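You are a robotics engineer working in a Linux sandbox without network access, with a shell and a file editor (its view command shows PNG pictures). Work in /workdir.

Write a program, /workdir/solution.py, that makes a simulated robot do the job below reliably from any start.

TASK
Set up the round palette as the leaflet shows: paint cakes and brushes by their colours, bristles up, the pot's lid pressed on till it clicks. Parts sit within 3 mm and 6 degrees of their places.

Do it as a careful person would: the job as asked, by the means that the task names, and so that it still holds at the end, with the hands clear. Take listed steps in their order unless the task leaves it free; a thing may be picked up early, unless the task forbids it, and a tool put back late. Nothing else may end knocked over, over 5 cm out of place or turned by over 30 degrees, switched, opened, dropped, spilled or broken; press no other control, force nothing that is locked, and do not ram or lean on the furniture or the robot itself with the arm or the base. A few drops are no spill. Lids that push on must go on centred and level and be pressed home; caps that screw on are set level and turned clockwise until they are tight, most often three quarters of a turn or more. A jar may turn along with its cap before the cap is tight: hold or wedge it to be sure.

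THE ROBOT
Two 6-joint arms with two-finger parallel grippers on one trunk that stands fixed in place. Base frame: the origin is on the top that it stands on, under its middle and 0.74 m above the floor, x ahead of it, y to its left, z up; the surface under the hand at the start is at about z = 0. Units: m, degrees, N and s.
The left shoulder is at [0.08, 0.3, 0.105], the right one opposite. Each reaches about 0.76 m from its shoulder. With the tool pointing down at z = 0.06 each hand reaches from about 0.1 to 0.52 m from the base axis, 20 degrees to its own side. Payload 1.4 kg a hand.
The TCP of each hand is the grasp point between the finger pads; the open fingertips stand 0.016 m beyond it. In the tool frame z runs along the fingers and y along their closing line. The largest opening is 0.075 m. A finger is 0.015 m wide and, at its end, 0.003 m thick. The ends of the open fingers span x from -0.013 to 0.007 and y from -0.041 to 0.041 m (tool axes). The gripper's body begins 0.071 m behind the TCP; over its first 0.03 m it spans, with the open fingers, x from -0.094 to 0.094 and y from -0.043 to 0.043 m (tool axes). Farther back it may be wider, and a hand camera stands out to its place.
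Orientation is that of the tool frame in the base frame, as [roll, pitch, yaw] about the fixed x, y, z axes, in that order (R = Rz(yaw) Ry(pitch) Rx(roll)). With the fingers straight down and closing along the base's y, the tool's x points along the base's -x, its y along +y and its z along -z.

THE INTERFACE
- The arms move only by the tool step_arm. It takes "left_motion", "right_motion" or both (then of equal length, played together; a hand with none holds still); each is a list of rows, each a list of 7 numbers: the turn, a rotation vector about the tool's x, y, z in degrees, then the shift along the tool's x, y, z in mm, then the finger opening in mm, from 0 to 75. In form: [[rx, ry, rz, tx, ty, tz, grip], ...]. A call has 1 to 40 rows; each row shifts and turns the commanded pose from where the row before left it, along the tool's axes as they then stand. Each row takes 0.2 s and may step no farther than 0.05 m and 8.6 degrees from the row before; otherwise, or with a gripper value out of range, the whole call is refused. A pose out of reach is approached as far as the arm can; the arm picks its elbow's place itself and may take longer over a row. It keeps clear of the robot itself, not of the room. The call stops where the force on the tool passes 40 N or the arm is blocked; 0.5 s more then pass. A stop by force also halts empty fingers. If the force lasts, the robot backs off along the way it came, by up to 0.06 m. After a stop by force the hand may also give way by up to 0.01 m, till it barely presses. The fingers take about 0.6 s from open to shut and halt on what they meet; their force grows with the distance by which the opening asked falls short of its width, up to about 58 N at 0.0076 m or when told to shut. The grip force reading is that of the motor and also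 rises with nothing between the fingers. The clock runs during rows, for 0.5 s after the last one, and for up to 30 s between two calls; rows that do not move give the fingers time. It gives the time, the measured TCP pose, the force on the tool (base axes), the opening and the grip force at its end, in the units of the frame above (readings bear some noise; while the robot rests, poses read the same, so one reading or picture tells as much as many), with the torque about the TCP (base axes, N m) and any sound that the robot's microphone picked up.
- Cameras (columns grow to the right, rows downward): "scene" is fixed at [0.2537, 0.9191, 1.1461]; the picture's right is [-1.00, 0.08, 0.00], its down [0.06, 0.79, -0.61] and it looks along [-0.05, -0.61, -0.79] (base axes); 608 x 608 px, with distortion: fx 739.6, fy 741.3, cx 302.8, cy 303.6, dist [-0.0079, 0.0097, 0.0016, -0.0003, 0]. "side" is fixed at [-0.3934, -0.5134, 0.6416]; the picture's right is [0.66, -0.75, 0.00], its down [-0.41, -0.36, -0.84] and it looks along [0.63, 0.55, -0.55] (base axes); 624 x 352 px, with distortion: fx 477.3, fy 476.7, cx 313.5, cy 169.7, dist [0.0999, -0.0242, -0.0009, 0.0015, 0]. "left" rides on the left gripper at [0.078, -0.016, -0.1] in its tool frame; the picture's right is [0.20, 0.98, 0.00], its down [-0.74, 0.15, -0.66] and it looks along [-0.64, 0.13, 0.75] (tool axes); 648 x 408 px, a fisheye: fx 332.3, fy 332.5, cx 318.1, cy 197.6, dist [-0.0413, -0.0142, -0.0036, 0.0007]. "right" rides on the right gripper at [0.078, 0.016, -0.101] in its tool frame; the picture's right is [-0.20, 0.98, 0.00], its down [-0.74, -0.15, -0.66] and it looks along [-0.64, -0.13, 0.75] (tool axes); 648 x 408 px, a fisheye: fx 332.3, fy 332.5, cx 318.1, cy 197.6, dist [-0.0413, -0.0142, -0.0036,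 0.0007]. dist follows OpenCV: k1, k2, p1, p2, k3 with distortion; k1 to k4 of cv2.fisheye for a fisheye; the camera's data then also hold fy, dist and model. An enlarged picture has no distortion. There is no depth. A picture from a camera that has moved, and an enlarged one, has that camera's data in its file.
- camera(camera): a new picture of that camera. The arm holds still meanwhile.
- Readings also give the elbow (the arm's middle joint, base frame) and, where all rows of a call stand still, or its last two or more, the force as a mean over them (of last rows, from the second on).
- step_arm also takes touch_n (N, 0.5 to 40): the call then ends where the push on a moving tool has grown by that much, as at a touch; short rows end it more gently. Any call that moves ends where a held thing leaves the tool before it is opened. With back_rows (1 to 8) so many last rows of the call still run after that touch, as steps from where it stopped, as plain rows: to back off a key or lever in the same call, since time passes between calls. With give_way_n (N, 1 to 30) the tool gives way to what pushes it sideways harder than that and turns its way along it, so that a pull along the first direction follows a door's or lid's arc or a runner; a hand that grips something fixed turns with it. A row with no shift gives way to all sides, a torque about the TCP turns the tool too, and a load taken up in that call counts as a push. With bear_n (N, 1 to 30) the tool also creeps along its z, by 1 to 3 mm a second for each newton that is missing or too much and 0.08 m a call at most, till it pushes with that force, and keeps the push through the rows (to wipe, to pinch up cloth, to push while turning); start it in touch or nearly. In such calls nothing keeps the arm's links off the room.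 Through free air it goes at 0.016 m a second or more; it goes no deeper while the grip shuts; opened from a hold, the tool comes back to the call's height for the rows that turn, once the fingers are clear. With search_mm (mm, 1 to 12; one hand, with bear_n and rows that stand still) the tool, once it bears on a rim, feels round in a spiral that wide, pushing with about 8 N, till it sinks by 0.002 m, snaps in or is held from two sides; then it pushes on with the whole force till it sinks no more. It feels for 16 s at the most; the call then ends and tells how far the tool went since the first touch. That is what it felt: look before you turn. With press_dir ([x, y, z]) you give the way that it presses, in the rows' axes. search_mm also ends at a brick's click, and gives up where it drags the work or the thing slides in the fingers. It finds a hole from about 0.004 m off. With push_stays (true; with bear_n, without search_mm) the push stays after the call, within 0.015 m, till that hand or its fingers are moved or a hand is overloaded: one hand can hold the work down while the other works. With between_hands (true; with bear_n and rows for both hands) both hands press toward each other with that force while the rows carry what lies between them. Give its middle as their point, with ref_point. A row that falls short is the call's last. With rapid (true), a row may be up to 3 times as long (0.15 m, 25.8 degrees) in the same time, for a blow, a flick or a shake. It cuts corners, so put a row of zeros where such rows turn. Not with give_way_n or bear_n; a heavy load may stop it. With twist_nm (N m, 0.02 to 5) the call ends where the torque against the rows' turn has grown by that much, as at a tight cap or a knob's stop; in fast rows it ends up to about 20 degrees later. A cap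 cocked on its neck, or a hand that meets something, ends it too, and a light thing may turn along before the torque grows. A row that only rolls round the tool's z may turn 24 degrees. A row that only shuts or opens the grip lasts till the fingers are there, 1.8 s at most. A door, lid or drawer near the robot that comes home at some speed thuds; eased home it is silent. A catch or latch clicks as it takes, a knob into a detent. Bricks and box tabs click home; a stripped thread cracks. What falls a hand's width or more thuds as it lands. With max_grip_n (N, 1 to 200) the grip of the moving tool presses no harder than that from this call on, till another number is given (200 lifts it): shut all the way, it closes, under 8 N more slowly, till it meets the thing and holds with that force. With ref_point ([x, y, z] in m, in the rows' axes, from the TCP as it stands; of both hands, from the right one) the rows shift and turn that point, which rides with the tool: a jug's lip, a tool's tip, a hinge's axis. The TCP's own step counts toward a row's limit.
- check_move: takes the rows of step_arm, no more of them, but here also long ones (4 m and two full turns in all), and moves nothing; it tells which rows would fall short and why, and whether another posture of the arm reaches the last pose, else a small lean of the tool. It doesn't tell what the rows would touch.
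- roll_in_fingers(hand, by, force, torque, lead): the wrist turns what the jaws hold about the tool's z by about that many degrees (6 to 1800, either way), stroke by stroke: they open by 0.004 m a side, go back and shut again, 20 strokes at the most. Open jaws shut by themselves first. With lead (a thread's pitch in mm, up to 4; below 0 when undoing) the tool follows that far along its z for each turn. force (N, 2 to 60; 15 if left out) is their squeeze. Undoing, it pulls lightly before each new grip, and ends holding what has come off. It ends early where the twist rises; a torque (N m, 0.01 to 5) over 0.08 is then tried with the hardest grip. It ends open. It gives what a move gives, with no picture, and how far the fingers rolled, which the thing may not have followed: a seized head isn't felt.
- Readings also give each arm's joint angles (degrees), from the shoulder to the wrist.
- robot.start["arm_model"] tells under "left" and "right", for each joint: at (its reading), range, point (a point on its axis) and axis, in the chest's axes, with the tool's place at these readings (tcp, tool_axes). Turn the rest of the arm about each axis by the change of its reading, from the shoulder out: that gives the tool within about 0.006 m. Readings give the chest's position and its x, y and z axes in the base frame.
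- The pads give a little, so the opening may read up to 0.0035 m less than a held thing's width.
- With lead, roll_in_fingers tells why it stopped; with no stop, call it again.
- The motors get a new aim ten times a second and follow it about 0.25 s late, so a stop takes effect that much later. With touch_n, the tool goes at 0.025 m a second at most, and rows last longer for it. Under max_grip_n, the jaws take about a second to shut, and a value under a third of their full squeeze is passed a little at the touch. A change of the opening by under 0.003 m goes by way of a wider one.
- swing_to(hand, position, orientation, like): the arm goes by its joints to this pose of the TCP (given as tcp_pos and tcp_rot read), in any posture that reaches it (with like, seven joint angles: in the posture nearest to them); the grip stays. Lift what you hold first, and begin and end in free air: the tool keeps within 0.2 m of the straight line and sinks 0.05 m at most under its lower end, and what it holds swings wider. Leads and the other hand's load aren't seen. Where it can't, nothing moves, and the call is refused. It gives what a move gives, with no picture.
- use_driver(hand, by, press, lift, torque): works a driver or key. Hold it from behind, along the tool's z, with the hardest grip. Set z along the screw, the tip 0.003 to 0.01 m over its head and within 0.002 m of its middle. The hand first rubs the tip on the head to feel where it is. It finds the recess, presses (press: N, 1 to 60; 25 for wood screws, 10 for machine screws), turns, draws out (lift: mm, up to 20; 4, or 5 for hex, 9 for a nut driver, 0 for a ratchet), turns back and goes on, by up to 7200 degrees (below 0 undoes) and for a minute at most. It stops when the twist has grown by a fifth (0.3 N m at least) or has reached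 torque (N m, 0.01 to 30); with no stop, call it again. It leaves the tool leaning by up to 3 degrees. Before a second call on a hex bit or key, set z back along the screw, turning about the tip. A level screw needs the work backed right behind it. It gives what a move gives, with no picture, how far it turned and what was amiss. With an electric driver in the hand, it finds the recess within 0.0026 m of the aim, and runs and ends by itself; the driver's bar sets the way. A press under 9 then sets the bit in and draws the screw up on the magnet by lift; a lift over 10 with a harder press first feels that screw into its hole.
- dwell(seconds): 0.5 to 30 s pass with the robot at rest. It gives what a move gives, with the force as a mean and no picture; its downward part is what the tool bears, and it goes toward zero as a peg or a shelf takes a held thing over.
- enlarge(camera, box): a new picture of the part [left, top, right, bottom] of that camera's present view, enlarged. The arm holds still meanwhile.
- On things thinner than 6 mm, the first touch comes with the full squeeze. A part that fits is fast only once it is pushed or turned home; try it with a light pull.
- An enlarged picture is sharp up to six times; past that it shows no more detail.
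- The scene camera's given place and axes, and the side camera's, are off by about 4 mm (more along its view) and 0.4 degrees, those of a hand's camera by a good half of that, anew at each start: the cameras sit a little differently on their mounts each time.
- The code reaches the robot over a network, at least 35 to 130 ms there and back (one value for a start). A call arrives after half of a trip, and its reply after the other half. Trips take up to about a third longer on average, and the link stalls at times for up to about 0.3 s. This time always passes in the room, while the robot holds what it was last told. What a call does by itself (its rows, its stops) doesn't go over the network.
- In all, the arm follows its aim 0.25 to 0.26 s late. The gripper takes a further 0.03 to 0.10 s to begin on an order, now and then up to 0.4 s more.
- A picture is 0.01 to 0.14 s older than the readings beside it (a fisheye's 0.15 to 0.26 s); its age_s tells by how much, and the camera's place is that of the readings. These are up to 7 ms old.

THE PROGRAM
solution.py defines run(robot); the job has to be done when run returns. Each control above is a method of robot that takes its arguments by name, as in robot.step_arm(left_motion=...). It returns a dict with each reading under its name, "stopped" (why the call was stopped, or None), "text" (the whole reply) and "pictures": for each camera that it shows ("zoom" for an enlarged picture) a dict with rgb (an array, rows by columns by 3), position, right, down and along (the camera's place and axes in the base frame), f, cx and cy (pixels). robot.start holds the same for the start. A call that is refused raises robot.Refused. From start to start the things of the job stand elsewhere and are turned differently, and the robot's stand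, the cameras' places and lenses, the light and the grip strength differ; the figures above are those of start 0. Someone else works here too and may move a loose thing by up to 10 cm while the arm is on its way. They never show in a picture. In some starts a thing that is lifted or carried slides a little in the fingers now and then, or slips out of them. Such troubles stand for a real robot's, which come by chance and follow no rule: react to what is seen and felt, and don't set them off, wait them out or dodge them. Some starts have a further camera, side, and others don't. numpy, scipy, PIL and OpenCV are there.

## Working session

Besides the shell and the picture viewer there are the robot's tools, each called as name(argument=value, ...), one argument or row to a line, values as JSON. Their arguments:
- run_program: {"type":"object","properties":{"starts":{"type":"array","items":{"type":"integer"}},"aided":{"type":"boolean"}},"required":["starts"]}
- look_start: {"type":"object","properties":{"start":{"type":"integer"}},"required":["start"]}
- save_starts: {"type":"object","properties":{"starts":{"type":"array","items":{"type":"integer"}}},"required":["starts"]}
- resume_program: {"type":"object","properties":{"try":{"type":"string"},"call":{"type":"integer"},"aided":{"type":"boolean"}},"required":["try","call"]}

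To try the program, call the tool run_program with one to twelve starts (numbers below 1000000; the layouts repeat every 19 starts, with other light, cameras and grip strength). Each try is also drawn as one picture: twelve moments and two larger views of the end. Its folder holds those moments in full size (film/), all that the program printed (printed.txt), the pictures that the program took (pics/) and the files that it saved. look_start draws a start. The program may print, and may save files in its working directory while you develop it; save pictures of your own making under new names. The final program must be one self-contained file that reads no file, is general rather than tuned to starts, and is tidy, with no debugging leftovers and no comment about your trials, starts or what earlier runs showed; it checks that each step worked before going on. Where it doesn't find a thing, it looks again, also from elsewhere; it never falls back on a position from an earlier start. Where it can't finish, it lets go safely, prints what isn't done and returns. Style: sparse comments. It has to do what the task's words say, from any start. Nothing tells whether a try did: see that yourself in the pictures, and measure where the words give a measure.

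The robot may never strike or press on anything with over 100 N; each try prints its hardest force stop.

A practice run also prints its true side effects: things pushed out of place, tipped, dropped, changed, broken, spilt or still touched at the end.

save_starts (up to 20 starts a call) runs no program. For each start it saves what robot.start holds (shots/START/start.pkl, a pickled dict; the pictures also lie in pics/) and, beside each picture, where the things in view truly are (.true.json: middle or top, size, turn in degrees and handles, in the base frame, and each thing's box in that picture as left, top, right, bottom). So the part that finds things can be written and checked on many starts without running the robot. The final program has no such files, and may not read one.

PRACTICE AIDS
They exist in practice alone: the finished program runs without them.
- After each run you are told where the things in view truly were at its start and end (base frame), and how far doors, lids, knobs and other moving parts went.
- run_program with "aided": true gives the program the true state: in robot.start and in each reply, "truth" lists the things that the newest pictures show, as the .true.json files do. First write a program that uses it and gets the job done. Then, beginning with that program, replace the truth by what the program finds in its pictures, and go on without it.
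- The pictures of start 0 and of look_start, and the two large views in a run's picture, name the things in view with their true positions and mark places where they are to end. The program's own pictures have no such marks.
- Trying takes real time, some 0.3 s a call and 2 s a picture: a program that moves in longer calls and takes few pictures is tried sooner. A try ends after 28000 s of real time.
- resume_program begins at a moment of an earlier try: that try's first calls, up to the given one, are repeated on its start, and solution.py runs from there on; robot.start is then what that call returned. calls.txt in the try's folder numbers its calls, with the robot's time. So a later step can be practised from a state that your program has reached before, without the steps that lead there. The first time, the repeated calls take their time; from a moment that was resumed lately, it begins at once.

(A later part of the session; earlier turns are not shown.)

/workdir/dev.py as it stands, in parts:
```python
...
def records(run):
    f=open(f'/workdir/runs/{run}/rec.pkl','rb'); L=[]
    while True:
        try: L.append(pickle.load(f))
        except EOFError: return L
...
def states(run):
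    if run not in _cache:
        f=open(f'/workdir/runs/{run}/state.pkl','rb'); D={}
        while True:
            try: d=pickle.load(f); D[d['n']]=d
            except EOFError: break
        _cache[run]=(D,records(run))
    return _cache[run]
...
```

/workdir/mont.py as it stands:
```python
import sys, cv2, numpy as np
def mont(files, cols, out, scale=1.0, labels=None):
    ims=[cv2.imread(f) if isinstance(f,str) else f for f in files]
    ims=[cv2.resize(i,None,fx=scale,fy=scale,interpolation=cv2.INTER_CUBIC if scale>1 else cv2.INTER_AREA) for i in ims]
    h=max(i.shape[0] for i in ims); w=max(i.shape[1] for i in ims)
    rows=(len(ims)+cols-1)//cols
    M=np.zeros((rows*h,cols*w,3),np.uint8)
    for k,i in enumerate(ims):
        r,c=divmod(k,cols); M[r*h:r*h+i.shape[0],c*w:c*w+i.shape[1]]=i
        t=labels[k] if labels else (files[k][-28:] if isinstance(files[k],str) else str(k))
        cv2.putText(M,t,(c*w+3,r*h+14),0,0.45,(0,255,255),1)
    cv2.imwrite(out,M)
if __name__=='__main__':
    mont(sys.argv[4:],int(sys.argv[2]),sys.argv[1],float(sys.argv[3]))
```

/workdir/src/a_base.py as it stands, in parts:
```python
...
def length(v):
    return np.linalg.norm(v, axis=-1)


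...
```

View /workdir/v/a.png

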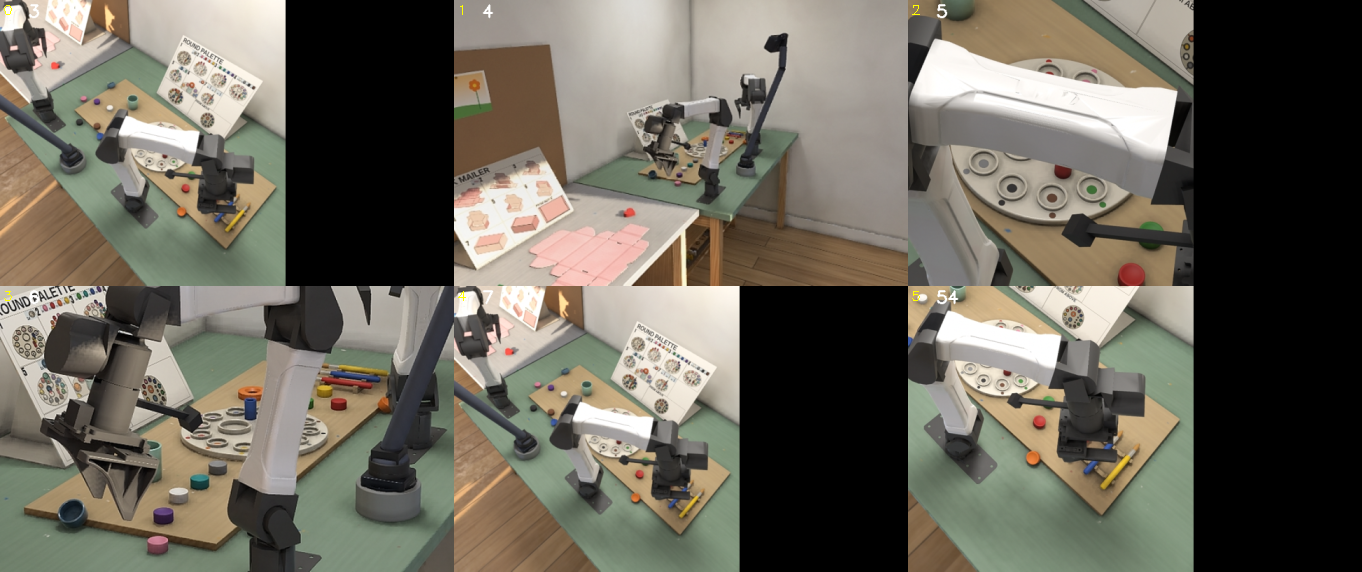

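```bash
cd /workdir; cat chk.py; python3 - <<'E'
from dev import *
L=records('017_start20'); t=L[0][2]['truth']; print(type(t)); print(json.dumps(t)[:1500])
E
```

```text
from dev import *
for run in sorted(r for r in os.listdir('runs') if r.startswith(sys.argv[1])):
    L=records(run); last=[r for _,_,r in L if isinstance(r,dict) and r.get('truth')]
    heard=[(n,r['heard']) for n,(_,_,r) in enumerate(L) if isinstance(r,dict) and r.get('heard')]
    stops=[(n,r['stopped'][:90]) for n,(_,_,r) in enumerate(L) if isinstance(r,dict) and r.get('stopped')]
    fmax=max(length(np.array(r[h+'_wrist_force'])) for _,_,r in L if isinstance(r,dict) and 'left_wrist_force' in r for h in('left','right'))
    s=''
    if last:
        t=[r for r in last[-30:] if len(r['truth'])>=16]
        t=(t or last)[-1]['truth']; s='n %d tilts %s'%(len(t),sorted({(x['name'].split()[-1],x['tilt']) for x in t if x['tilt']>1}))
    print(run,s,heard,stops,'Fmax %.0f'%fmax)
<class 'list'>
[{"name": "paint cake", "centre": [0.292, -0.46, 0.02], "size": [0.03, 0.03, 0.016], "yaw": -63.0, "tilt": 0, "foot_top_z": [0.012, 0.028]}, {"name": "paint cake", "centre": [0.161, -0.446, 0.014], "size": [0.03, 0.03, 0.016], "yaw": -66.0, "tilt": 34, "foot_top_z": [-0.004, 0.032]}, {"name": "paint cake", "centre": [0.238, -0.397, 0.02], "size": [0.03, 0.03, 0.016], "yaw": -5.0, "tilt": 0, "foot_top_z": [0.012, 0.028]}, {"name": "paint cake", "centre": [0.25, 0.279, 0.008], "size": [0.03, 0.03, 0.016], "yaw": -33.0, "tilt": 0, "foot_top_z": [0.0, 0.016]}, {"name": "paint cake", "centre": [0.28, 0.207, 0.02], "size": [0.03, 0.03, 0.016], "yaw": -44.0, "tilt": 0, "foot_top_z": [0.012, 0.028]}, {"name": "paint cake", "centre": [0.162, 0.03, 0.015], "size": [0.03, 0.03, 0.016], "yaw": -68.0, "tilt": 37, "foot_top_z": [-0.004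, 0.033]}, {"name": "paint cake", "centre": [0.294, 0.063, 0.02], "size": [0.03, 0.03, 0.016], "yaw": -90.0, "tilt": 0, "foot_top_z": [0.012, 0.028]}, {"name": "paint cake", "centre": [0.297, -0.377, 0.02], "size": [0.03, 0.03, 0.016], "yaw": -90.0, "tilt": 0, "foot_top_z": [0.012, 0.028]}, {"name": "paint cake", "centre": [0.184, 0.081, 0.02], "size": [0.03, 0.03, 0.016], "yaw": 180.0, "tilt": 0, "foot_top_z": [0.012, 0.028]}, {"name": "paint cake", "centre": [0.145, 0.167, 0.008], "size": [0.03, 0.03, 0.016], "yaw": -58.0, "tilt": 0, "foot_top_z": [0.0, 0.016]}, {"name": "paint cake", "centre": [0.296, -0.005, 0.02], "size": [0.03, 0.03, 0.016], "yaw": -90.
```

```bash
cd /workdir; cat src/e_room.py src/f_plan.py
```

```text
# What the arms must keep clear of

def box_gap(P, T, low, high):
    d = np.abs((P - T[:3, 3]) @ T[:3, :3] - (low + high) / 2) - (high - low) / 2
    return length(np.maximum(d, 0)) + np.minimum(d.max(-1), 0)


def drum_gap(P, T, radius, height):
    A = (P - T[:3, 3]) @ T[:3, :3]
    a, b = np.hypot(A[..., 0], A[..., 1]) - radius, np.abs(A[..., 2] - height / 2) - height / 2
    return np.hypot(np.maximum(a, 0), np.maximum(b, 0)) + np.minimum(np.maximum(a, b), 0)


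def ball_gap(P, radii, Q, sizes):
    return (length(P[..., :, None, :] - Q[..., None, :, :]) - radii[:, None] - sizes).min((-1, -2))


class Room:
    """The poses of the board, the palette and the parts, and the furniture round them."""
    TUCKED = np.array([0, -15, 105, 70, 0, 0])

    def __init__(self, arms, parts):
        self.arms, self.parts = arms, parts
        self.board = self.palette = None
        self.rng = np.random.default_rng(2)

    def loose(self):
        held = [arm.held for arm in self.arms]
        return [part for part in self.parts if part.T is not None and part not in held]

    def move_palette(self, T):
        T = pose([*T[:2, 3], FLOOR], about(2, bearing(T[:3, 0])))
        self.palette = T
        for part in self.parts:
            if part.placed:
                part.T = T @ part.seat

    def tubes(self, but=None):
        """What may hide an edge."""
        return [(self.palette @ tube[0],) + tube[1:] for tube in PALETTE_TUBES] \
            + [(part.T, 0.0, part.radius, part.height) for part in self.parts if part.T is not None and part is not but]

    def level(self, P):
        """The height of the table, board or palette under each point."""
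        on_board = (np.abs(apply(inv(self.board), P))[..., :2] < BOARD[:2]).all(-1)
        return np.where(length((P - self.palette[:3, 3])[..., :2]) < 0.13, FLOOR, np.where(on_board, BOARD[2], 0.0))

    def perches(self, part, centre):
        """The tops of the other parts that a part with this centre would overhang."""
        return [np.r_[other.centre[:2], other.hull()[:, 2].max()] for other in self.loose()
                if other is not part and length((other.centre - centre)[:2]) < other.radius + part.radius]

    def ground_gap(self, P):
        wider = BOARD + [0.003, 0.003, 0]
        return np.min([P[..., 2], box_gap(P, self.board, -wider, wider * [1, 1, 0]),
                       drum_gap(P, shifted(self.palette, -0.012 * Z), 0.130, 0.012),
                       drum_gap(P, self.palette, 0.117, 0.006)], 0)

    def leaflet(self):
        return self.board @ pose([0.186, 0, -BOARD[2]], about(1, 24)), np.array([0, -0.225, 0]), np.array([0.3, 0.225, 0.34])

    def thing_gap(self, P, but=None):
        """The distance to the parts and the furniture, but for the ground and the arms."""
        B = apply(inv(self.board), P)
        gaps = [0.37 - B[..., 0], B[..., 1] + 0.59, box_gap(P, *self.leaflet())]
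        gaps += [box_gap(P, *rail) for part in self.parts if part.rack is not None for rail in part.rails()]
        drums = [(pose(), 0.062, 0.1), (pose([0, 0, 0.05], about(1, -10)), 0.04, 0.9),
                 (self.palette @ pose(POT_SEAT), 0.030, 0.010)]
        drums += [(self.palette @ pose(c), 0.0108, SOCKET_HEIGHT) for c in SOCKETS.values()]
        drums += [(part.T, part.radius + 0.001, part.height) for part in self.loose() if part is not but]
        low, high = P.reshape(-1, 3).min(0), P.reshape(-1, 3).max(0)
        for T, radius, height in drums:
            c = apply(T, height / 2 * Z)
            if length(c - np.clip(c, low, high)) < np.hypot(radius, height / 2) + 0.1:
                gaps.append(drum_gap(P, T, radius, height))
        return np.min(gaps, 0)

    def stand_gap(self, P):
        gaps = []
        for arm in self.arms:
            foot = pose(arm.base[:3, 3] * [1, 1, 0])
            gaps += [drum_gap(P, foot, 0.046, 0.13), box_gap(P, foot, np.array([-0.04, -0.103, 0]), np.array([0.04, 0.103, 0.012]))]
        return np.min(gaps, 0)

    @staticmethod
    def own_gap(q, balls):
        """The room between a hand and its arm's foot and shoulder, as the robot itself reckons it."""
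        P = apply(chain(q)[0], balls[:, :3])
        wing = (0.038 - 0.5 * P[..., 2]).clip(0)
        foot = np.maximum(np.hypot(P[..., 0], (np.abs(P[..., 1]) - wing).clip(0)) - 0.036, P[..., 2] - 0.015)
        shoulder = length(P - (0.011 * heading(q[:, :1]) + 0.013 * Z)) - 0.05
        return (np.minimum(foot, shoulder) - balls[:, 3]).min(-1)

    @staticmethod
    def hand_balls(arm, opening, loaded=True):
        balls, fingers = arm.gripper_balls(opening)
        if loaded and arm.held:
            load = arm.held.balls()
            balls = np.concatenate([balls, np.c_[apply(arm.grasp, load[:, :3]), load[:, 3]]])
        return balls, fingers

    def clearance(self, arm, q, opening=None, loaded=True, but=None, now=False):
        """For each set of joint angles, the room left to the ground and to all else, with the other arm parked or as now."""
        opening = arm.opening if opening is None else opening
        balls, fingers = self.hand_balls(arm, opening, loaded)
        P, radii = apply(arm.forward(q), balls[:, :3]), balls[:, 3]
        links, sizes = arm.link_balls(q)
        gaps = [(np.minimum(self.thing_gap(P, but), self.stand_gap(P)) - radii).min(-1),
                0.6 * self.own_gap(q, arm.gripper_balls(opening)[0]) - arm.berth,
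                (np.minimum(self.thing_gap(links, but), self.ground_gap(links)) - sizes).min(-1),
                (self.stand_gap(links[:, 5:]) - sizes[5:]).min(-1),
                ball_gap(P[:, fingers:], radii[fingers:], links[:, :8], sizes[:8] - 0.006)]
        for other in self.arms:
            if other is not arm:
                Q, others = self.robot_balls(other, other.q if now else other.rest)
                gaps.append(ball_gap(np.concatenate([P[:, fingers:], links], 1), np.r_[radii[fingers:], sizes], Q, others) - 0.02)
        return (self.ground_gap(P) - radii).min(-1), np.min(gaps, 0)

    def robot_balls(self, arm, q):
        balls, fingers = arm.gripper_balls(arm.opening)
        tips = np.array([[-0.01, y, -0.015, 0.034] for y in (-0.025, 0.025)] + [[-0.04, y, -0.05, 0.04] for y in (-0.03, 0.03)])
        balls = np.concatenate([balls[fingers:], tips])
        links, sizes = arm.link_balls(q)
        return np.concatenate([links, apply(arm.forward(q), balls[:, :3])]), np.r_[sizes, balls[:, 3]]

    def lowest(self, arm, q):
        balls = self.hand_balls(arm, arm.opening)[0]
        return (apply(arm.forward(q), balls[:, :3])[..., 2] - balls[:, 3]).min(-1)

    def raised(self, arm, q, lift):
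        """Joint angles that lift the tool, or tip it outward where the wrist bends no farther."""
        up = arm.solve(shifted(arm.forward(q), np.multiply.outer(lift, Z)))
        up[..., 3:] = np.clip(up[..., 3:], np.minimum(LIMITS[0], q)[..., 3:], np.maximum(LIMITS[1], q)[..., 3:])
        return np.where(np.asarray(lift)[..., None] > 0, up, q)

    def route(self, arm, goal, headroom=0.075, tries=150):
        """A way in joint space: straight up, across above the parts, and straight down."""
        def rise(q, height):
            lift = max(height - self.lowest(arm, q), 0)
            return self.raised(arm, q, np.linspace(0, lift, 2 + int(lift / 0.01)))

        def stops(a, b, k):
            if k < 10:
                return [a] + [np.r_[q[0], self.TUCKED[1:5], q[5]] for q in (a, b) if k % 2] + [b]
            vias = a + np.sort(self.rng.uniform(size=(1 + k % 2, 1)), 0) * (b - a)
            vias = vias + self.rng.normal(0, [12, 15, 20, 15, 25, 40], vias.shape)
            return [a, *np.clip(vias, *LIMITS), b]
        ends = np.minimum(*self.clearance(arm, np.array([arm.q, goal]), now=True))
        for k in range(tries):
            height = headroom + (0, 0.04, 0.08, 0.13, 0.19)[k // 2 % 5]
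            up, down = rise(arm.q, height), rise(goal, height)[::-1]
            if k >= 10:
                up, down = up[:self.rng.integers(2, len(up) + 1)], down[-self.rng.integers(2, len(down) + 1):]
            corners = stops(up[-1], down[0], k)
            across = np.concatenate([np.linspace(a, b, 2 + int(np.abs(b - a).max() / 2.5)) for a, b in zip(corners, corners[1:])])
            if k < 10:
                across = self.raised(arm, across, np.maximum(height - self.lowest(arm, across), 0))
            way = np.concatenate([up, across, down])
            tips = arm.forward(way)[:, :3, 3]
            needed = np.minimum(0.012, np.minimum(ends[0] + 0.1 * length((tips - tips[0])[:, :2]),
                                                  ends[1] + 0.1 * length((tips - tips[-1])[:, :2])) - 0.003)
            if leeway(way).min() > min(-5, leeway(arm.q) - 1) and all(
                    (np.minimum(*self.clearance(arm, way[::n], now=True)) > needed[::n]).all() for n in (5, 1)):
                return way
        return None


# Choosing how to move a part

class Plan:
    """An arm, its opening, its poses at the pick and at the release, and whether the part is then in its seat."""

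    def __init__(self, cost=np.inf, arm=None, opening=None, pick=None, put=None, final=False):
        self.cost, self.arm, self.opening, self.pick, self.put, self.final = cost, arm, opening, pick, put, final


def upward(T):
    """The way up that keeps a thing midway between the fingers."""
    y = T[..., :3, 1]
    return unit(Z - y * y[..., 2:])


def cheapest(plans):
    return min(plans, key=lambda plan: plan.cost, default=Plan())


class Planner:
    """Weighs ways to take and set down a part. Costs are in degrees of tilt, or their like."""
    HOVER = 0.03
    PLAY = 0.008
    SINK = 0.0035
    DETOUR = 30
    YAWS = pose(R=about(2, np.arange(0, 360, 10)))

    def __init__(self, room):
        self.room = room
        self.spurned = []

    @staticmethod
    def grasps(part, tilts, hold=None):
        """Tool poses in a part's frame, with the fingers above the height hold, or else on its middle."""
        R = about(1, tilts) @ DOWN
        pad = np.array([-0.0015, 0, 0.008 if hold is None else 0.0113])
        lowest = ((FINGER_TIP[:2] * [1, 0, 1] - pad) @ R[:, 2, :].T).min(0)
        return pose(np.outer(0 * tilts + part.middle[2] if hold is None else hold - lowest, Z) - R @ pad, R)

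    def strain(self, arm, T, opening, part, rise):
        """The cost of each tool pose by its room to move and to rise; infinite where it has none.

        Fingers that would sink a little into the ground are allowed: they will stay that much higher.
        """
        cost = np.full(len(T), np.inf)
        left = np.flatnonzero(T[:, 2, 2] < -0.25)
        gap, low, free = np.full((3, len(T)), np.inf)
        for height in (0, rise / 2, rise):
            if len(left):
                q = arm.solve(shifted(T[left], height * upward(T[left])))
                free[left] = np.minimum(free[left], leeway(q) + (3 if height else 0))
                q, left = q[free[left] > 2], left[free[left] > 2]
            if len(left):
                ground, other = self.room.clearance(arm, q, opening, False, part)
                gap[left], low[left] = np.minimum(gap[left], other), np.minimum(low[left], ground)
                left = left[(ground > -self.SINK) & (other > 0.001)]
        cost[left] = 40 * np.exp(-gap[left] / 0.005) + 20 * np.exp(-free[left] / 6) + 8000 * (0.0003 - low[left]).clip(0)
        for who, old in self.spurned:
            if who is arm:
                shift, turn = apart(old, T)
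                cost += 25 * (shift < 0.02) * np.exp(-(turn / 35) ** 2)
        return cost

    def best(self, arm, part, T, grasps, opening, rise=HOVER, bias=0.0):
        """For each grasp on the part at pose T, the cost and the tool's pose at the best turn about its axis."""
        poses = T @ self.YAWS @ grasps[:, None]
        cost = np.degrees(np.arcsin(np.abs(poses[..., 2, 1]).clip(0, 1)))
        cost[cost > 45] = np.inf
        cost[cost < np.inf] += self.strain(arm, poses[cost < np.inf], opening, part, rise)
        cost += 0.4 * angle(poses[..., :3, 2], -Z) + bias
        i, k = np.arange(len(grasps)), cost.argmin(1)
        return cost[i, k], poses[i, k]

    def takings(self, arm, part, grasps):
        """The cost, tool pose and opening for each grasp; the fingers open less where it is tight."""
        costs, picks = self.best(arm, part, part.T, grasps, 2 * part.radius + 0.014)
        openings = np.full(len(grasps), 2 * part.radius + 0.014)
        for play, extra in ((0.009, 12), (0.005, 35)):
            if costs.min() > extra:
                cost, pick = self.best(arm, part, part.T, grasps, 2 * part.radius + play)
                k = cost + extra < costs
                costs[k], picks[k], openings[k] = cost[k] + extra, pick[k], 2 * part.radius + play
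        return costs, picks, openings

    def seating(self, arm, part, grasps):
        return self.best(arm, part, self.room.palette @ part.seat, grasps, 2 * part.radius + self.PLAY, part.depth + 0.02)

    def direct(self, arm, part):
        """The best plan that takes the part straight to its seat, and the least that setting it in would cost."""
        tilts = np.arange(-72, -47.0, 4) if part.slim else np.arange(-30, 31.0, 6)
        grasps = self.grasps(part, tilts, part.hold)
        costs, puts = self.seating(arm, part, grasps)
        costs += 0.2 * np.abs(tilts + 64) - 26 if part.slim else 0.7 * np.abs(tilts)
        keep = costs < np.inf
        if not keep.any():
            return Plan(), np.inf
        taking, picks, openings = self.takings(arm, part, grasps[keep])
        k = (taking + costs[keep]).argmin()
        return Plan(taking[k] + costs[keep][k], arm, openings[k], picks[k], puts[keep][k], True), costs.min()

    def pressing(self, lid):
        """The best plan that puts the fingertips on a lid's top."""
        tilts, opening, plans = np.arange(-18, 19.0, 6), lid.radius + lid.bore - 0.002, []
        for arm in self.room.arms:
            costs, poses = self.best(arm, lid, lid.T, self.grasps(lid, tilts, lid.height), opening, 0.015)
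            costs += np.abs(tilts) + 300 * np.abs(poses[:, 2, 1])
            plans.append(Plan(costs.min(), arm, opening, put=poses[costs.argmin()]))
        return cheapest(plans)

    def spots(self, part, arms):
        """The best few free and level places within easy reach of the arms, with their costs."""
        room = self.room
        P = apply(room.board, grid(np.arange(-0.22, 0.15, 0.01), np.arange(-0.5, 0.5, 0.01), [0]))
        P[:, 2] = room.level(P)
        reach = 0.1 if part.slim else part.radius
        level = (room.level(P[:, None] + (reach + 0.015) * ring(12)) == P[:, 2:]).all(1) & (P[:, 2] < FLOOR)
        gap = np.minimum(room.thing_gap(P + 0.008 * Z, part), length((P - room.palette[:3, 3])[:, :2]) - 0.12) - reach
        cost = 40 * np.exp(-gap.clip(0) / 0.015) + 60 * np.exp(-room.thing_gap(P + 0.14 * Z).clip(0) / 0.05)
        cost += 20 * length(P - part.centre) + sum(30 * (length(P - T[:3, 3]) < 0.04) for _, T in self.spurned)
        for arm in arms:
            cost += 0.1 * ((np.abs(length((P - arm.base[:3, 3])[:, :2]) - 0.32) - 0.08).clip(0) * 100) ** 2
        cost[~level | (gap < (-0.03 if part.slim else 0.01))] = np.inf
        found = []
        while len(found) < 4 and cost.min() < np.inf:
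            found.append((cost.min(), P[cost.argmin()]))
            cost[length(P - found[-1][1]) < 0.05] = np.inf
        return found

    def regrasps(self, tilt):
        """The cost still to come for a part let go at a tilt: it stays on its rim, or falls on its top."""
        return self.DETOUR * (3 * (tilt > 49) + 5 * (tilt > 109))

    def aside(self, arm, second, part, spot, grasps):
        """For each grasp, the cost and the tool's pose to set the part down on a spot for the second arm.

        A brush is laid with its bristles away from that arm; all else is set as upright as can be.
        """
        tilts = np.degrees(np.arctan2(-grasps[:, 0, 2], -grasps[:, 2, 2]))
        leans = np.array([-42, -30, -18, 0, 18, 30.0])
        rest = tilts[:, None] - np.where(leans == 0, tilts.clip(-18, 18)[:, None], leans)
        if part.slim:
            rest = 90 * np.sign(tilts)[:, None]
        R = about(1, -rest.ravel())
        drops = np.array([part.drop(axis) for axis in R[:, :, 2]]) + 0.001
        lying = pose(np.outer(drops, Z) - R @ part.middle, R)
        bias = (1.5 * np.abs(rest) + self.regrasps(np.abs(rest))).reshape(-1, 1)
        if part.slim:
            turned = pose(spot) @ self.YAWS @ lying[:, None]
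            free = self.room.thing_gap(apply(turned, part.balls()[:, :3]), part).min(-1) > 0.015
            bias = np.where(free, 0.2 * angle(turned[..., :3, 2], spot - second.base[:3, 3]), np.inf)
        held = lying @ np.repeat(grasps, rest.shape[1], 0)
        cost, poses = self.best(arm, part, pose(spot), held, 2 * part.radius + self.PLAY, bias=bias)
        cost = cost.reshape(rest.shape)
        i, k = np.arange(len(tilts)), cost.argmin(1)
        return cost[i, k], poses.reshape(rest.shape + (4, 4))[i, k]

    def shelving(self, arm, part):
        """The tool's pose to set down a part as it is held, or None."""
        grasp = inv(arm.grasp)
        grasp = pose(R=about(2, 90 - bearing(grasp[:3, 1]))) @ grasp
        plans = []
        for extra, spot in self.spots(part, [arm]):
            cost, puts = self.aside(arm, arm, part, spot, grasp[None])
            plans.append(Plan(extra + cost[0], put=puts[0]))
        return cheapest(plans).put if cheapest(plans).cost < np.inf else None

    def onward(self, arm, part, T, least):
        """What it would cost an arm to seat the part once it has been let go at pose T."""
        if not part.slim:
            if self.regrasps(angle(T[:3, 2], Z)):
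                return least + self.DETOUR
            centre = apply(T, part.middle)
            T = pose([*centre[:2], self.room.level(centre)])
        present, part.T = part.T, T
        cost = self.direct(arm, part)[0].cost
        part.T = present
        return cost

    def detour(self, arm, second, part, hold, least, most):
        """The best plan, if it costs less than most, that leaves the part on a free spot for the second arm."""
        tilts = np.arange(-180, 180, 6.0)
        tilts = tilts[np.abs(np.abs(tilts) - angle(part.T[:3, 2], Z)) < 45]
        grasps = self.grasps(part, tilts, hold)
        taking, picks, openings = self.takings(arm, part, grasps)
        keep = np.argsort(taking + (0 if part.slim else 0.7) * np.abs(tilts))[:6]
        keep = keep[taking[keep] + least < most]
        plan = Plan(most)
        for extra, spot in self.spots(part, {arm, second}) if len(keep) else ():
            if extra + taking[keep].min() + least < plan.cost:
                putting, puts = self.aside(arm, second, part, spot, grasps[keep])
                i = (taking[keep] + putting).argmin()
                k, cost = keep[i], extra + taking[keep[i]] + putting[i]
                if cost + least < plan.cost:
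                    cost += self.onward(second, part, puts[i] @ inv(grasps[k]), least)
                    plan = cheapest([plan, Plan(cost, arm, openings[k], picks[k], puts[i])])
        return plan if plan.arm else Plan()

    def plan(self, part, early=False):
        """The best next move for a part; before its turn it is only moved aside."""
        arms = self.room.arms
        plans, seating = zip(*(self.direct(arm, part) for arm in arms))
        best, least = Plan() if early else cheapest(plans), min(seating)
        if part.slim:
            holds = [(0, part.hold), (10, 0.08), (10, 0.02)] + [(50, hold) for hold in (0.065, 0.035, 0.095, 0.01)]
        else:
            holds = [(0, None)] if angle(part.T[:3, 2], Z) > 60 else [(0, part.hold), (30, part.height - 0.0045)]
        for extra, hold in holds:
            for arm in sorted(arms, key=lambda arm: length(arm.base[:3, 3] - part.centre)):
                if extra + self.DETOUR + least < best.cost:
                    plan = self.detour(arm, arms[np.argmin(seating)], part, hold, least, best.cost - extra - self.DETOUR)
                    plan.cost += extra + self.DETOUR
                    best = cheapest([best, plan])
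        return best
```

```bash
cd /workdir; cat > moved.py <<'E'
from dev import *
# things that jumped between two pictures while no hand was near
for run in sorted(r for r in os.listdir('runs') if r[:3] in sys.argv[1:]):
    try: L=records(run)
    except Exception: continue
    prev=None; out=[]
    near={}
    for n,(name,k,r) in enumerate(L):
        if not isinstance(r,dict): continue
        tips=[np.array(r[h+'_tcp_pos']) for h in('left','right') if h+'_tcp_pos' in r]
        t=r.get('truth')
        if prev is not None:
            for i,x in enumerate(prev):
                if any(length(np.array(x['centre'])-p)<.07 for p in tips): near[i]=True
        if t and len(t)==16:
            if prev is not None:
                for i,(a,b) in enumerate(zip(prev,t)):
                    d=length(np.array(a['centre'])-b['centre'])
                    if d>.01 and not near.get(i): out.append((n,i,a['name'],round(d,3)))
            prev=t; near={}
    print(run,out)
E
python3 moved.py 012 014 2>&1 | cut -c1-250
```

```text
012_start19 [(4, 1, 'paint cake', np.float64(0.075)), (4, 2, 'paint cake', np.float64(0.615)), (4, 3, 'paint cake', np.float64(0.126)), (4, 4, 'paint cake', np.float64(0.258)), (4, 5, 'paint cake', np.float64(0.063)), (4, 6, 'paint cake', np.float64(
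012_start20 [(89, 3, 'paint cake', np.float64(0.237)), (90, 3, 'paint cake', np.float64(0.079)), (118, 3, 'paint cake', np.float64(0.255)), (137, 2, 'paint cake', np.float64(0.307)), (162, 1, 'paint cake', np.float64(0.383)), (184, 0, 'paint cake', n
012_start21 [(4, 5, 'paint cake', np.float64(0.217)), (4, 6, 'paint cake', np.float64(0.491)), (4, 7, 'paint cake', np.float64(0.519)), (4, 8, 'paint cake', np.float64(0.077)), (4, 9, 'paint cake', np.float64(0.166)), (4, 10, 'paint cake', np.float64
012_start22 [(87, 3, 'paint cake', np.float64(0.286)), (88, 3, 'paint cake', np.float64(0.229)), (112, 2, 'paint cake', np.float64(0.351)), (133, 1, 'paint cake', np.float64(0.396)), (154, 0, 'paint cake', np.float64(0.164)), (155, 0, 'paint cake', n
012_start23 [(91, 3, 'paint cake', np.float64(0.269)), (139, 3, 'paint cake', np.float64(0.178)), (165, 2, 'paint cake', np.float64(0.253)), (184, 1, 'paint cake', np.float64(0.245)), (185, 1, 'paint cake', np.float64(0.204)), (205, 0, 'paint cake', 
012_start24 [(90, 3, 'paint cake', np.float64(0.436)), (118, 2, 'paint cake', np.float64(0.243)), (160, 1, 'paint cake', np.float64(0.231)), (161, 1, 'paint cake', np.float64(0.18)), (180, 1, 'paint cake', np.float64(0.459)), (181, 1, 'paint cake', n
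012_start25 [(84, 3, 'paint cake', np.float64(0.169)), (85, 3, 'paint cake', np.float64(0.298)), (108, 2, 'paint cake', np.float64(0.32)), (129, 1, 'paint cake', np.float64(0.221)), (130, 1, 'paint cake', np.float64(0.226)), (150, 0, 'paint cake', np
012_start26 [(88, 3, 'paint cake', np.float64(0.406)), (114, 2, 'paint cake', np.float64(0.245)), (115, 2, 'paint cake', np.float64(0.127)), (143, 1, 'paint cake', np.float64(0.239)), (164, 1, 'paint cake', np.float64(0.577)), (184, 0, 'paint cake', 
012_start27 [(87, 3, 'paint cake', np.float64(0.429)), (137, 2, 'paint cake', np.float64(0.268)), (138, 2, 'paint cake', np.float64(0.154)), (164, 1, 'paint cake', np.float64(0.367)), (184, 0, 'paint cake', np.float64(0.328)), (205, 7, 'paint cake', 
012_start28 [(87, 3, 'paint cake', np.float64(0.401)), (113, 2, 'paint cake', np.float64(0.359)), (138, 1, 'paint cake', np.float64(0.18)), (139, 1, 'paint cake', np.float64(0.121)), (160, 1, 'paint cake', np.float64(0.328)), (180, 0, 'paint cake', n
012_start29 [(84, 3, 'paint cake', np.float64(0.445)), (106, 2, 'paint cake', np.float64(0.22)), (107, 2, 'paint cake', np.float64(0.175)), (127, 1, 'paint cake', np.float64(0.289)), (128, 1, 'paint cake', np.float64(0.2)), (149, 0, 'paint cake', np.
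012_start30 [(93, 3, 'paint cake', np.float64(0.297)), (113, 3, 'paint cake', np.float64(0.228)), (132, 2, 'paint cake', np.float64(0.256)), (133, 2, 'paint cake', np.float64(0.152)), (152, 1, 'paint cake', np.float64(0.421)), (172, 0, 'paint cake', 
014_start31 [(84, 3, 'paint cake', np.float64(0.159)), (85, 3, 'paint cake', np.float64(0.319)), (105, 2, 'paint cake', np.float64(0.26)), (106, 2, 'paint cake', np.float64(0.129)), (125, 1, 'paint cake', np.float64(0.232)), (126, 1, 'paint cake', np
014_start32 [(86, 3, 'paint cake', np.float64(0.246)), (107, 3, 'paint cake', np.float64(0.257)), (130, 2, 'paint cake', np.float64(0.351)), (149, 1, 'paint cake', np.float64(0.319)), (150, 1, 'paint cake', np.float64(0.147)), (169, 0, 'paint cake', 
014_start33 [(4, 9, 'paint cake', np.float64(0.184)), (4, 10, 'paint cake', np.float64(0.151)), (4, 11, 'paint cake', np.float64(0.698)), (4, 12, 'round brush', np.float64(0.046)), (4, 13, 'round brush', np.float64(0.092)), (4, 14, 'round brush', np.
014_start34 [(93, 3, 'paint cake', np.float64(0.436)), (124, 2, 'paint cake', np.float64(0.27)), (149, 1, 'paint cake', np.float64(0.289)), (150, 1, 'paint cake', np.float64(0.156)), (172, 0, 'paint cake', np.float64(0.347)), (196, 7, 'paint cake', n
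014_start35 [(85, 3, 'paint cake', np.float64(0.19)), (86, 3, 'paint cake', np.float64(0.35)), (94, 15, 'rinsing pot', np.float64(0.09)), (106, 2, 'paint cake', np.float64(0.203)), (107, 2, 'paint cake', np.float64(0.196)), (140, 1, 'paint cake', np.
014_start36 [(93, 3, 'paint cake', np.float64(0.269)), (94, 3, 'paint cake', np.float64(0.15)), (118, 3, 'paint cake', np.float64(0.228)), (138, 2, 'paint cake', np.float64(0.253)), (139, 2, 'paint cake', np.float64(0.207)), (158, 1, 'paint cake', np
014_start37 [(84, 3, 'paint cake', np.float64(0.232)), (85, 3, 'paint cake', np.float64(0.25)), (105, 2, 'paint cake', np.float64(0.281)), (126, 1, 'paint cake', np.float64(0.265)), (127, 1, 'paint cake', np.float64(0.174)), (146, 0, 'paint cake', np
014_start42 [(91, 3, 'paint cake', np.float64(0.268)), (141, 3, 'paint cake', np.float64(0.179)), (164, 2, 'paint cake', np.float64(0.3)), (194, 1, 'paint cake', np.float64(0.196)), (195, 1, 'paint cake', np.float64(0.252)), (215, 0, 'paint cake', np
014_start43 [(84, 3, 'paint cake', np.float64(0.435)), (107, 2, 'paint cake', np.float64(0.283)), (134, 1, 'paint cake', np.float64(0.236)), (135, 1, 'paint cake', np.float64(0.18)), (155, 1, 'paint cake', np.float64(0.356)), (156, 1, 'paint cake', n
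014_start44 [(84, 3, 'paint cake', np.float64(0.391)), (106, 2, 'paint cake', np.float64(0.321)), (126, 1, 'paint cake', np.float64(0.222)), (127, 1, 'paint cake', np.float64(0.224)), (146, 0, 'paint cake', np.float64(0.345)), (168, 7, 'paint cake', 
014_start46 [(90, 3, 'paint cake', np.float64(0.43)), (121, 2, 'paint cake', np.float64(0.259)), (122, 2, 'paint cake', np.float64(0.156)), (149, 1, 'paint cake', np.float64(0.37)), (170, 0, 'paint cake', np.float64(0.326)), (192, 7, 'paint cake', np
014_start48 [(89, 3, 'paint cake', np.float64(0.229)), (90, 3, 'paint cake', np.float64(0.293)), (115, 2, 'paint cake', np.float64(0.218)), (116, 2, 'paint cake', np.float64(0.173)), (136, 1, 'paint cake', np.float64(0.292)), (137, 1, 'paint cake', n
```

```bash
cd /workdir; cat > moved.py <<'E'
from dev import *
for run in sorted(r for r in os.listdir('runs') if r[:3] in sys.argv[1:]):
    try: L=records(run); D,_=states(run)
    except Exception: continue
    order=[n+' cake' for n in 'yellow orange red pink purple blue teal green brown black grey white'.split()]+['blue brush','yellow brush','red brush','pot']
    prev=None; out=[]; held=set()
    for n,(name,k,r) in enumerate(L):
        if not isinstance(r,dict): continue
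        if n in D: held|={a['held'] for a in D[n]['arms']}
        t=r.get('truth')
        if t and len(t)==16 and [x['name'] for x in t]==['paint cake']*12+['round brush']*3+['rinsing pot'] and n>4:
            if prev is not None:
                for i,(a,b) in enumerate(zip(prev,t)):
                    d=length(np.array(a['centre'])-b['centre'])
                    if d>.008 and order[i] not in held: out.append((pn,n,order[i],float(round(d,3))))
            prev=t; pn=n; held={a['held'] for a in D[n]['arms']} if n in D else set()
    print(run,out)
E
python3 moved.py 012 014 2>&1 | cut -c1-250
```

```text
012_start19 [(102, 103, 'pink cake', 0.024), (125, 126, 'red cake', 0.025), (152, 153, 'orange cake', 0.023), (201, 202, 'green cake', 0.024), (223, 224, 'teal cake', 0.024), (245, 246, 'blue cake', 0.024), (269, 270, 'purple cake', 0.329), (294, 295
012_start20 [(86, 87, 'pink cake', 0.024), (89, 90, 'pink cake', 0.079), (92, 93, 'pink cake', 0.01), (99, 100, 'pink cake', 0.053), (114, 115, 'pink cake', 0.023), (133, 134, 'red cake', 0.025), (158, 159, 'orange cake', 0.025), (162, 163, 'orange c
012_start21 [(80, 81, 'pink cake', 0.025), (184, 185, 'teal cake', 0.025), (188, 189, 'teal cake', 0.149), (205, 206, 'blue cake', 0.024), (225, 226, 'purple cake', 0.024), (230, 231, 'purple cake', 0.008), (245, 246, 'purple cake', 0.023), (249, 250
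012_start22 [(83, 84, 'pink cake', 0.025), (87, 88, 'pink cake', 0.229), (108, 109, 'red cake', 0.024), (129, 130, 'orange cake', 0.025), (150, 151, 'yellow cake', 0.026), (154, 155, 'yellow cake', 0.261), (174, 175, 'green cake', 0.025), (196, 197, 
012_start23 [(88, 89, 'pink cake', 0.024), (93, 94, 'pink cake', 0.01), (115, 116, 'pink cake', 0.024), (120, 121, 'pink cake', 0.008), (135, 136, 'pink cake', 0.023), (139, 140, 'pink cake', 0.057), (147, 148, 'red cake', 0.049), (161, 162, 'red cak
012_start24 [(85, 86, 'pink cake', 0.024), (99, 100, 'red cake', 0.056), (114, 115, 'red cake', 0.024), (118, 119, 'red cake', 0.023), (157, 158, 'orange cake', 0.025), (160, 161, 'orange cake', 0.18), (163, 164, 'orange cake', 0.01), (164, 165, 'ora
012_start25 [(80, 81, 'pink cake', 0.024), (84, 85, 'pink cake', 0.298), (104, 105, 'red cake', 0.025), (108, 109, 'red cake', 0.014), (125, 126, 'orange cake', 0.024), (129, 130, 'orange cake', 0.226), (146, 147, 'yellow cake', 0.024), (173, 174, 'g
012_start26 [(84, 85, 'pink cake', 0.025), (110, 111, 'red cake', 0.024), (114, 115, 'red cake', 0.127), (140, 141, 'orange cake', 0.023), (143, 144, 'orange cake', 0.02), (146, 147, 'orange cake', 0.009), (148, 149, 'orange cake', 0.019), (160, 161,
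012_start27 [(83, 84, 'pink cake', 0.025), (133, 134, 'red cake', 0.022), (137, 138, 'red cake', 0.154), (160, 161, 'orange cake', 0.025), (164, 165, 'orange cake', 0.023), (180, 181, 'yellow cake', 0.025), (201, 202, 'green cake', 0.024), (221, 222,
012_start28 [(83, 84, 'pink cake', 0.024), (109, 110, 'red cake', 0.023), (135, 136, 'orange cake', 0.025), (138, 139, 'orange cake', 0.121), (141, 142, 'orange cake', 0.009), (156, 157, 'orange cake', 0.023), (160, 161, 'orange cake', 0.081), (176, 
012_start29 [(80, 81, 'pink cake', 0.024), (102, 103, 'red cake', 0.024), (106, 107, 'red cake', 0.175), (123, 124, 'orange cake', 0.025), (127, 128, 'orange cake', 0.2), (145, 146, 'yellow cake', 0.023), (171, 172, 'green cake', 0.024), (195, 196, '
012_start30 [(90, 91, 'pink cake', 0.024), (95, 96, 'pink cake', 0.009), (109, 110, 'pink cake', 0.023), (128, 129, 'red cake', 0.025), (132, 133, 'red cake', 0.152), (148, 149, 'orange cake', 0.024), (152, 153, 'orange cake', 0.023), (168, 169, 'yel
014_start31 [(80, 81, 'pink cake', 0.025), (84, 85, 'pink cake', 0.319), (101, 102, 'red cake', 0.025), (105, 106, 'red cake', 0.129), (121, 122, 'orange cake', 0.024), (125, 126, 'orange cake', 0.204), (141, 142, 'yellow cake', 0.024), (145, 146, 'y
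014_start32 [(83, 84, 'pink cake', 0.025), (88, 89, 'pink cake', 0.009), (103, 104, 'pink cake', 0.023), (126, 127, 'red cake', 0.024), (145, 146, 'orange cake', 0.024), (149, 150, 'orange cake', 0.147), (165, 166, 'yellow cake', 0.025), (188, 189, '
014_start33 [(87, 88, 'pink cake', 0.019), (136, 137, 'pink cake', 0.173), (139, 140, 'pink cake', 0.008), (153, 154, 'pink cake', 0.024), (173, 174, 'red cake', 0.024), (195, 196, 'orange cake', 0.025), (199, 200, 'orange cake', 0.172), (216, 217, '
014_start34 [(89, 90, 'pink cake', 0.026), (106, 107, 'red cake', 0.066), (120, 121, 'red cake', 0.023), (145, 146, 'orange cake', 0.024), (149, 150, 'orange cake', 0.156), (168, 169, 'yellow cake', 0.024), (192, 193, 'green cake', 0.024), (213, 214,
014_start35 [(81, 82, 'pink cake', 0.022), (85, 86, 'pink cake', 0.35), (93, 94, 'pot', 0.09), (102, 103, 'red cake', 0.025), (106, 107, 'red cake', 0.196), (136, 137, 'orange cake', 0.023), (157, 158, 'yellow cake', 0.024), (178, 179, 'green cake', 
014_start36 [(90, 91, 'pink cake', 0.024), (93, 94, 'pink cake', 0.15), (96, 97, 'pink cake', 0.009), (98, 99, 'pink cake', 0.01), (114, 115, 'pink cake', 0.023), (134, 135, 'red cake', 0.023), (138, 139, 'red cake', 0.207), (154, 155, 'orange cake',
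014_start37 [(80, 81, 'pink cake', 0.024), (84, 85, 'pink cake', 0.25), (101, 102, 'red cake', 0.025), (122, 123, 'orange cake', 0.024), (126, 127, 'orange cake', 0.174), (142, 143, 'yellow cake', 0.024), (163, 164, 'green cake', 0.024), (184, 185, '
014_start42 [(88, 89, 'pink cake', 0.022), (93, 94, 'pink cake', 0.009), (116, 117, 'pink cake', 0.024), (121, 122, 'pink cake', 0.011), (137, 138, 'pink cake', 0.023), (141, 142, 'pink cake', 0.058), (160, 161, 'red cake', 0.025), (172, 173, 'orange
014_start43 [(80, 81, 'pink cake', 0.025), (103, 104, 'red cake', 0.023), (131, 132, 'orange cake', 0.024), (134, 135, 'orange cake', 0.18), (137, 138, 'orange cake', 0.009), (139, 140, 'orange cake', 0.01), (151, 152, 'orange cake', 0.023), (155, 15
014_start44 [(80, 81, 'pink cake', 0.026), (102, 103, 'red cake', 0.024), (106, 107, 'red cake', 0.012), (122, 123, 'orange cake', 0.025), (126, 127, 'orange cake', 0.224), (142, 143, 'yellow cake', 0.024), (164, 165, 'green cake', 0.023), (183, 184,
014_start46 [(86, 87, 'pink cake', 0.024), (117, 118, 'red cake', 0.023), (121, 122, 'red cake', 0.156), (145, 146, 'orange cake', 0.024), (149, 150, 'orange cake', 0.023), (166, 167, 'yellow cake', 0.025), (188, 189, 'green cake', 0.024), (208, 209,
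014_start48 [(85, 86, 'pink cake', 0.025), (89, 90, 'pink cake', 0.293), (111, 112, 'red cake', 0.024), (115, 116, 'red cake', 0.173), (132, 133, 'orange cake', 0.024), (136, 137, 'orange cake', 0.2), (154, 155, 'yellow cake', 0.025), (176, 177, 'gre
```

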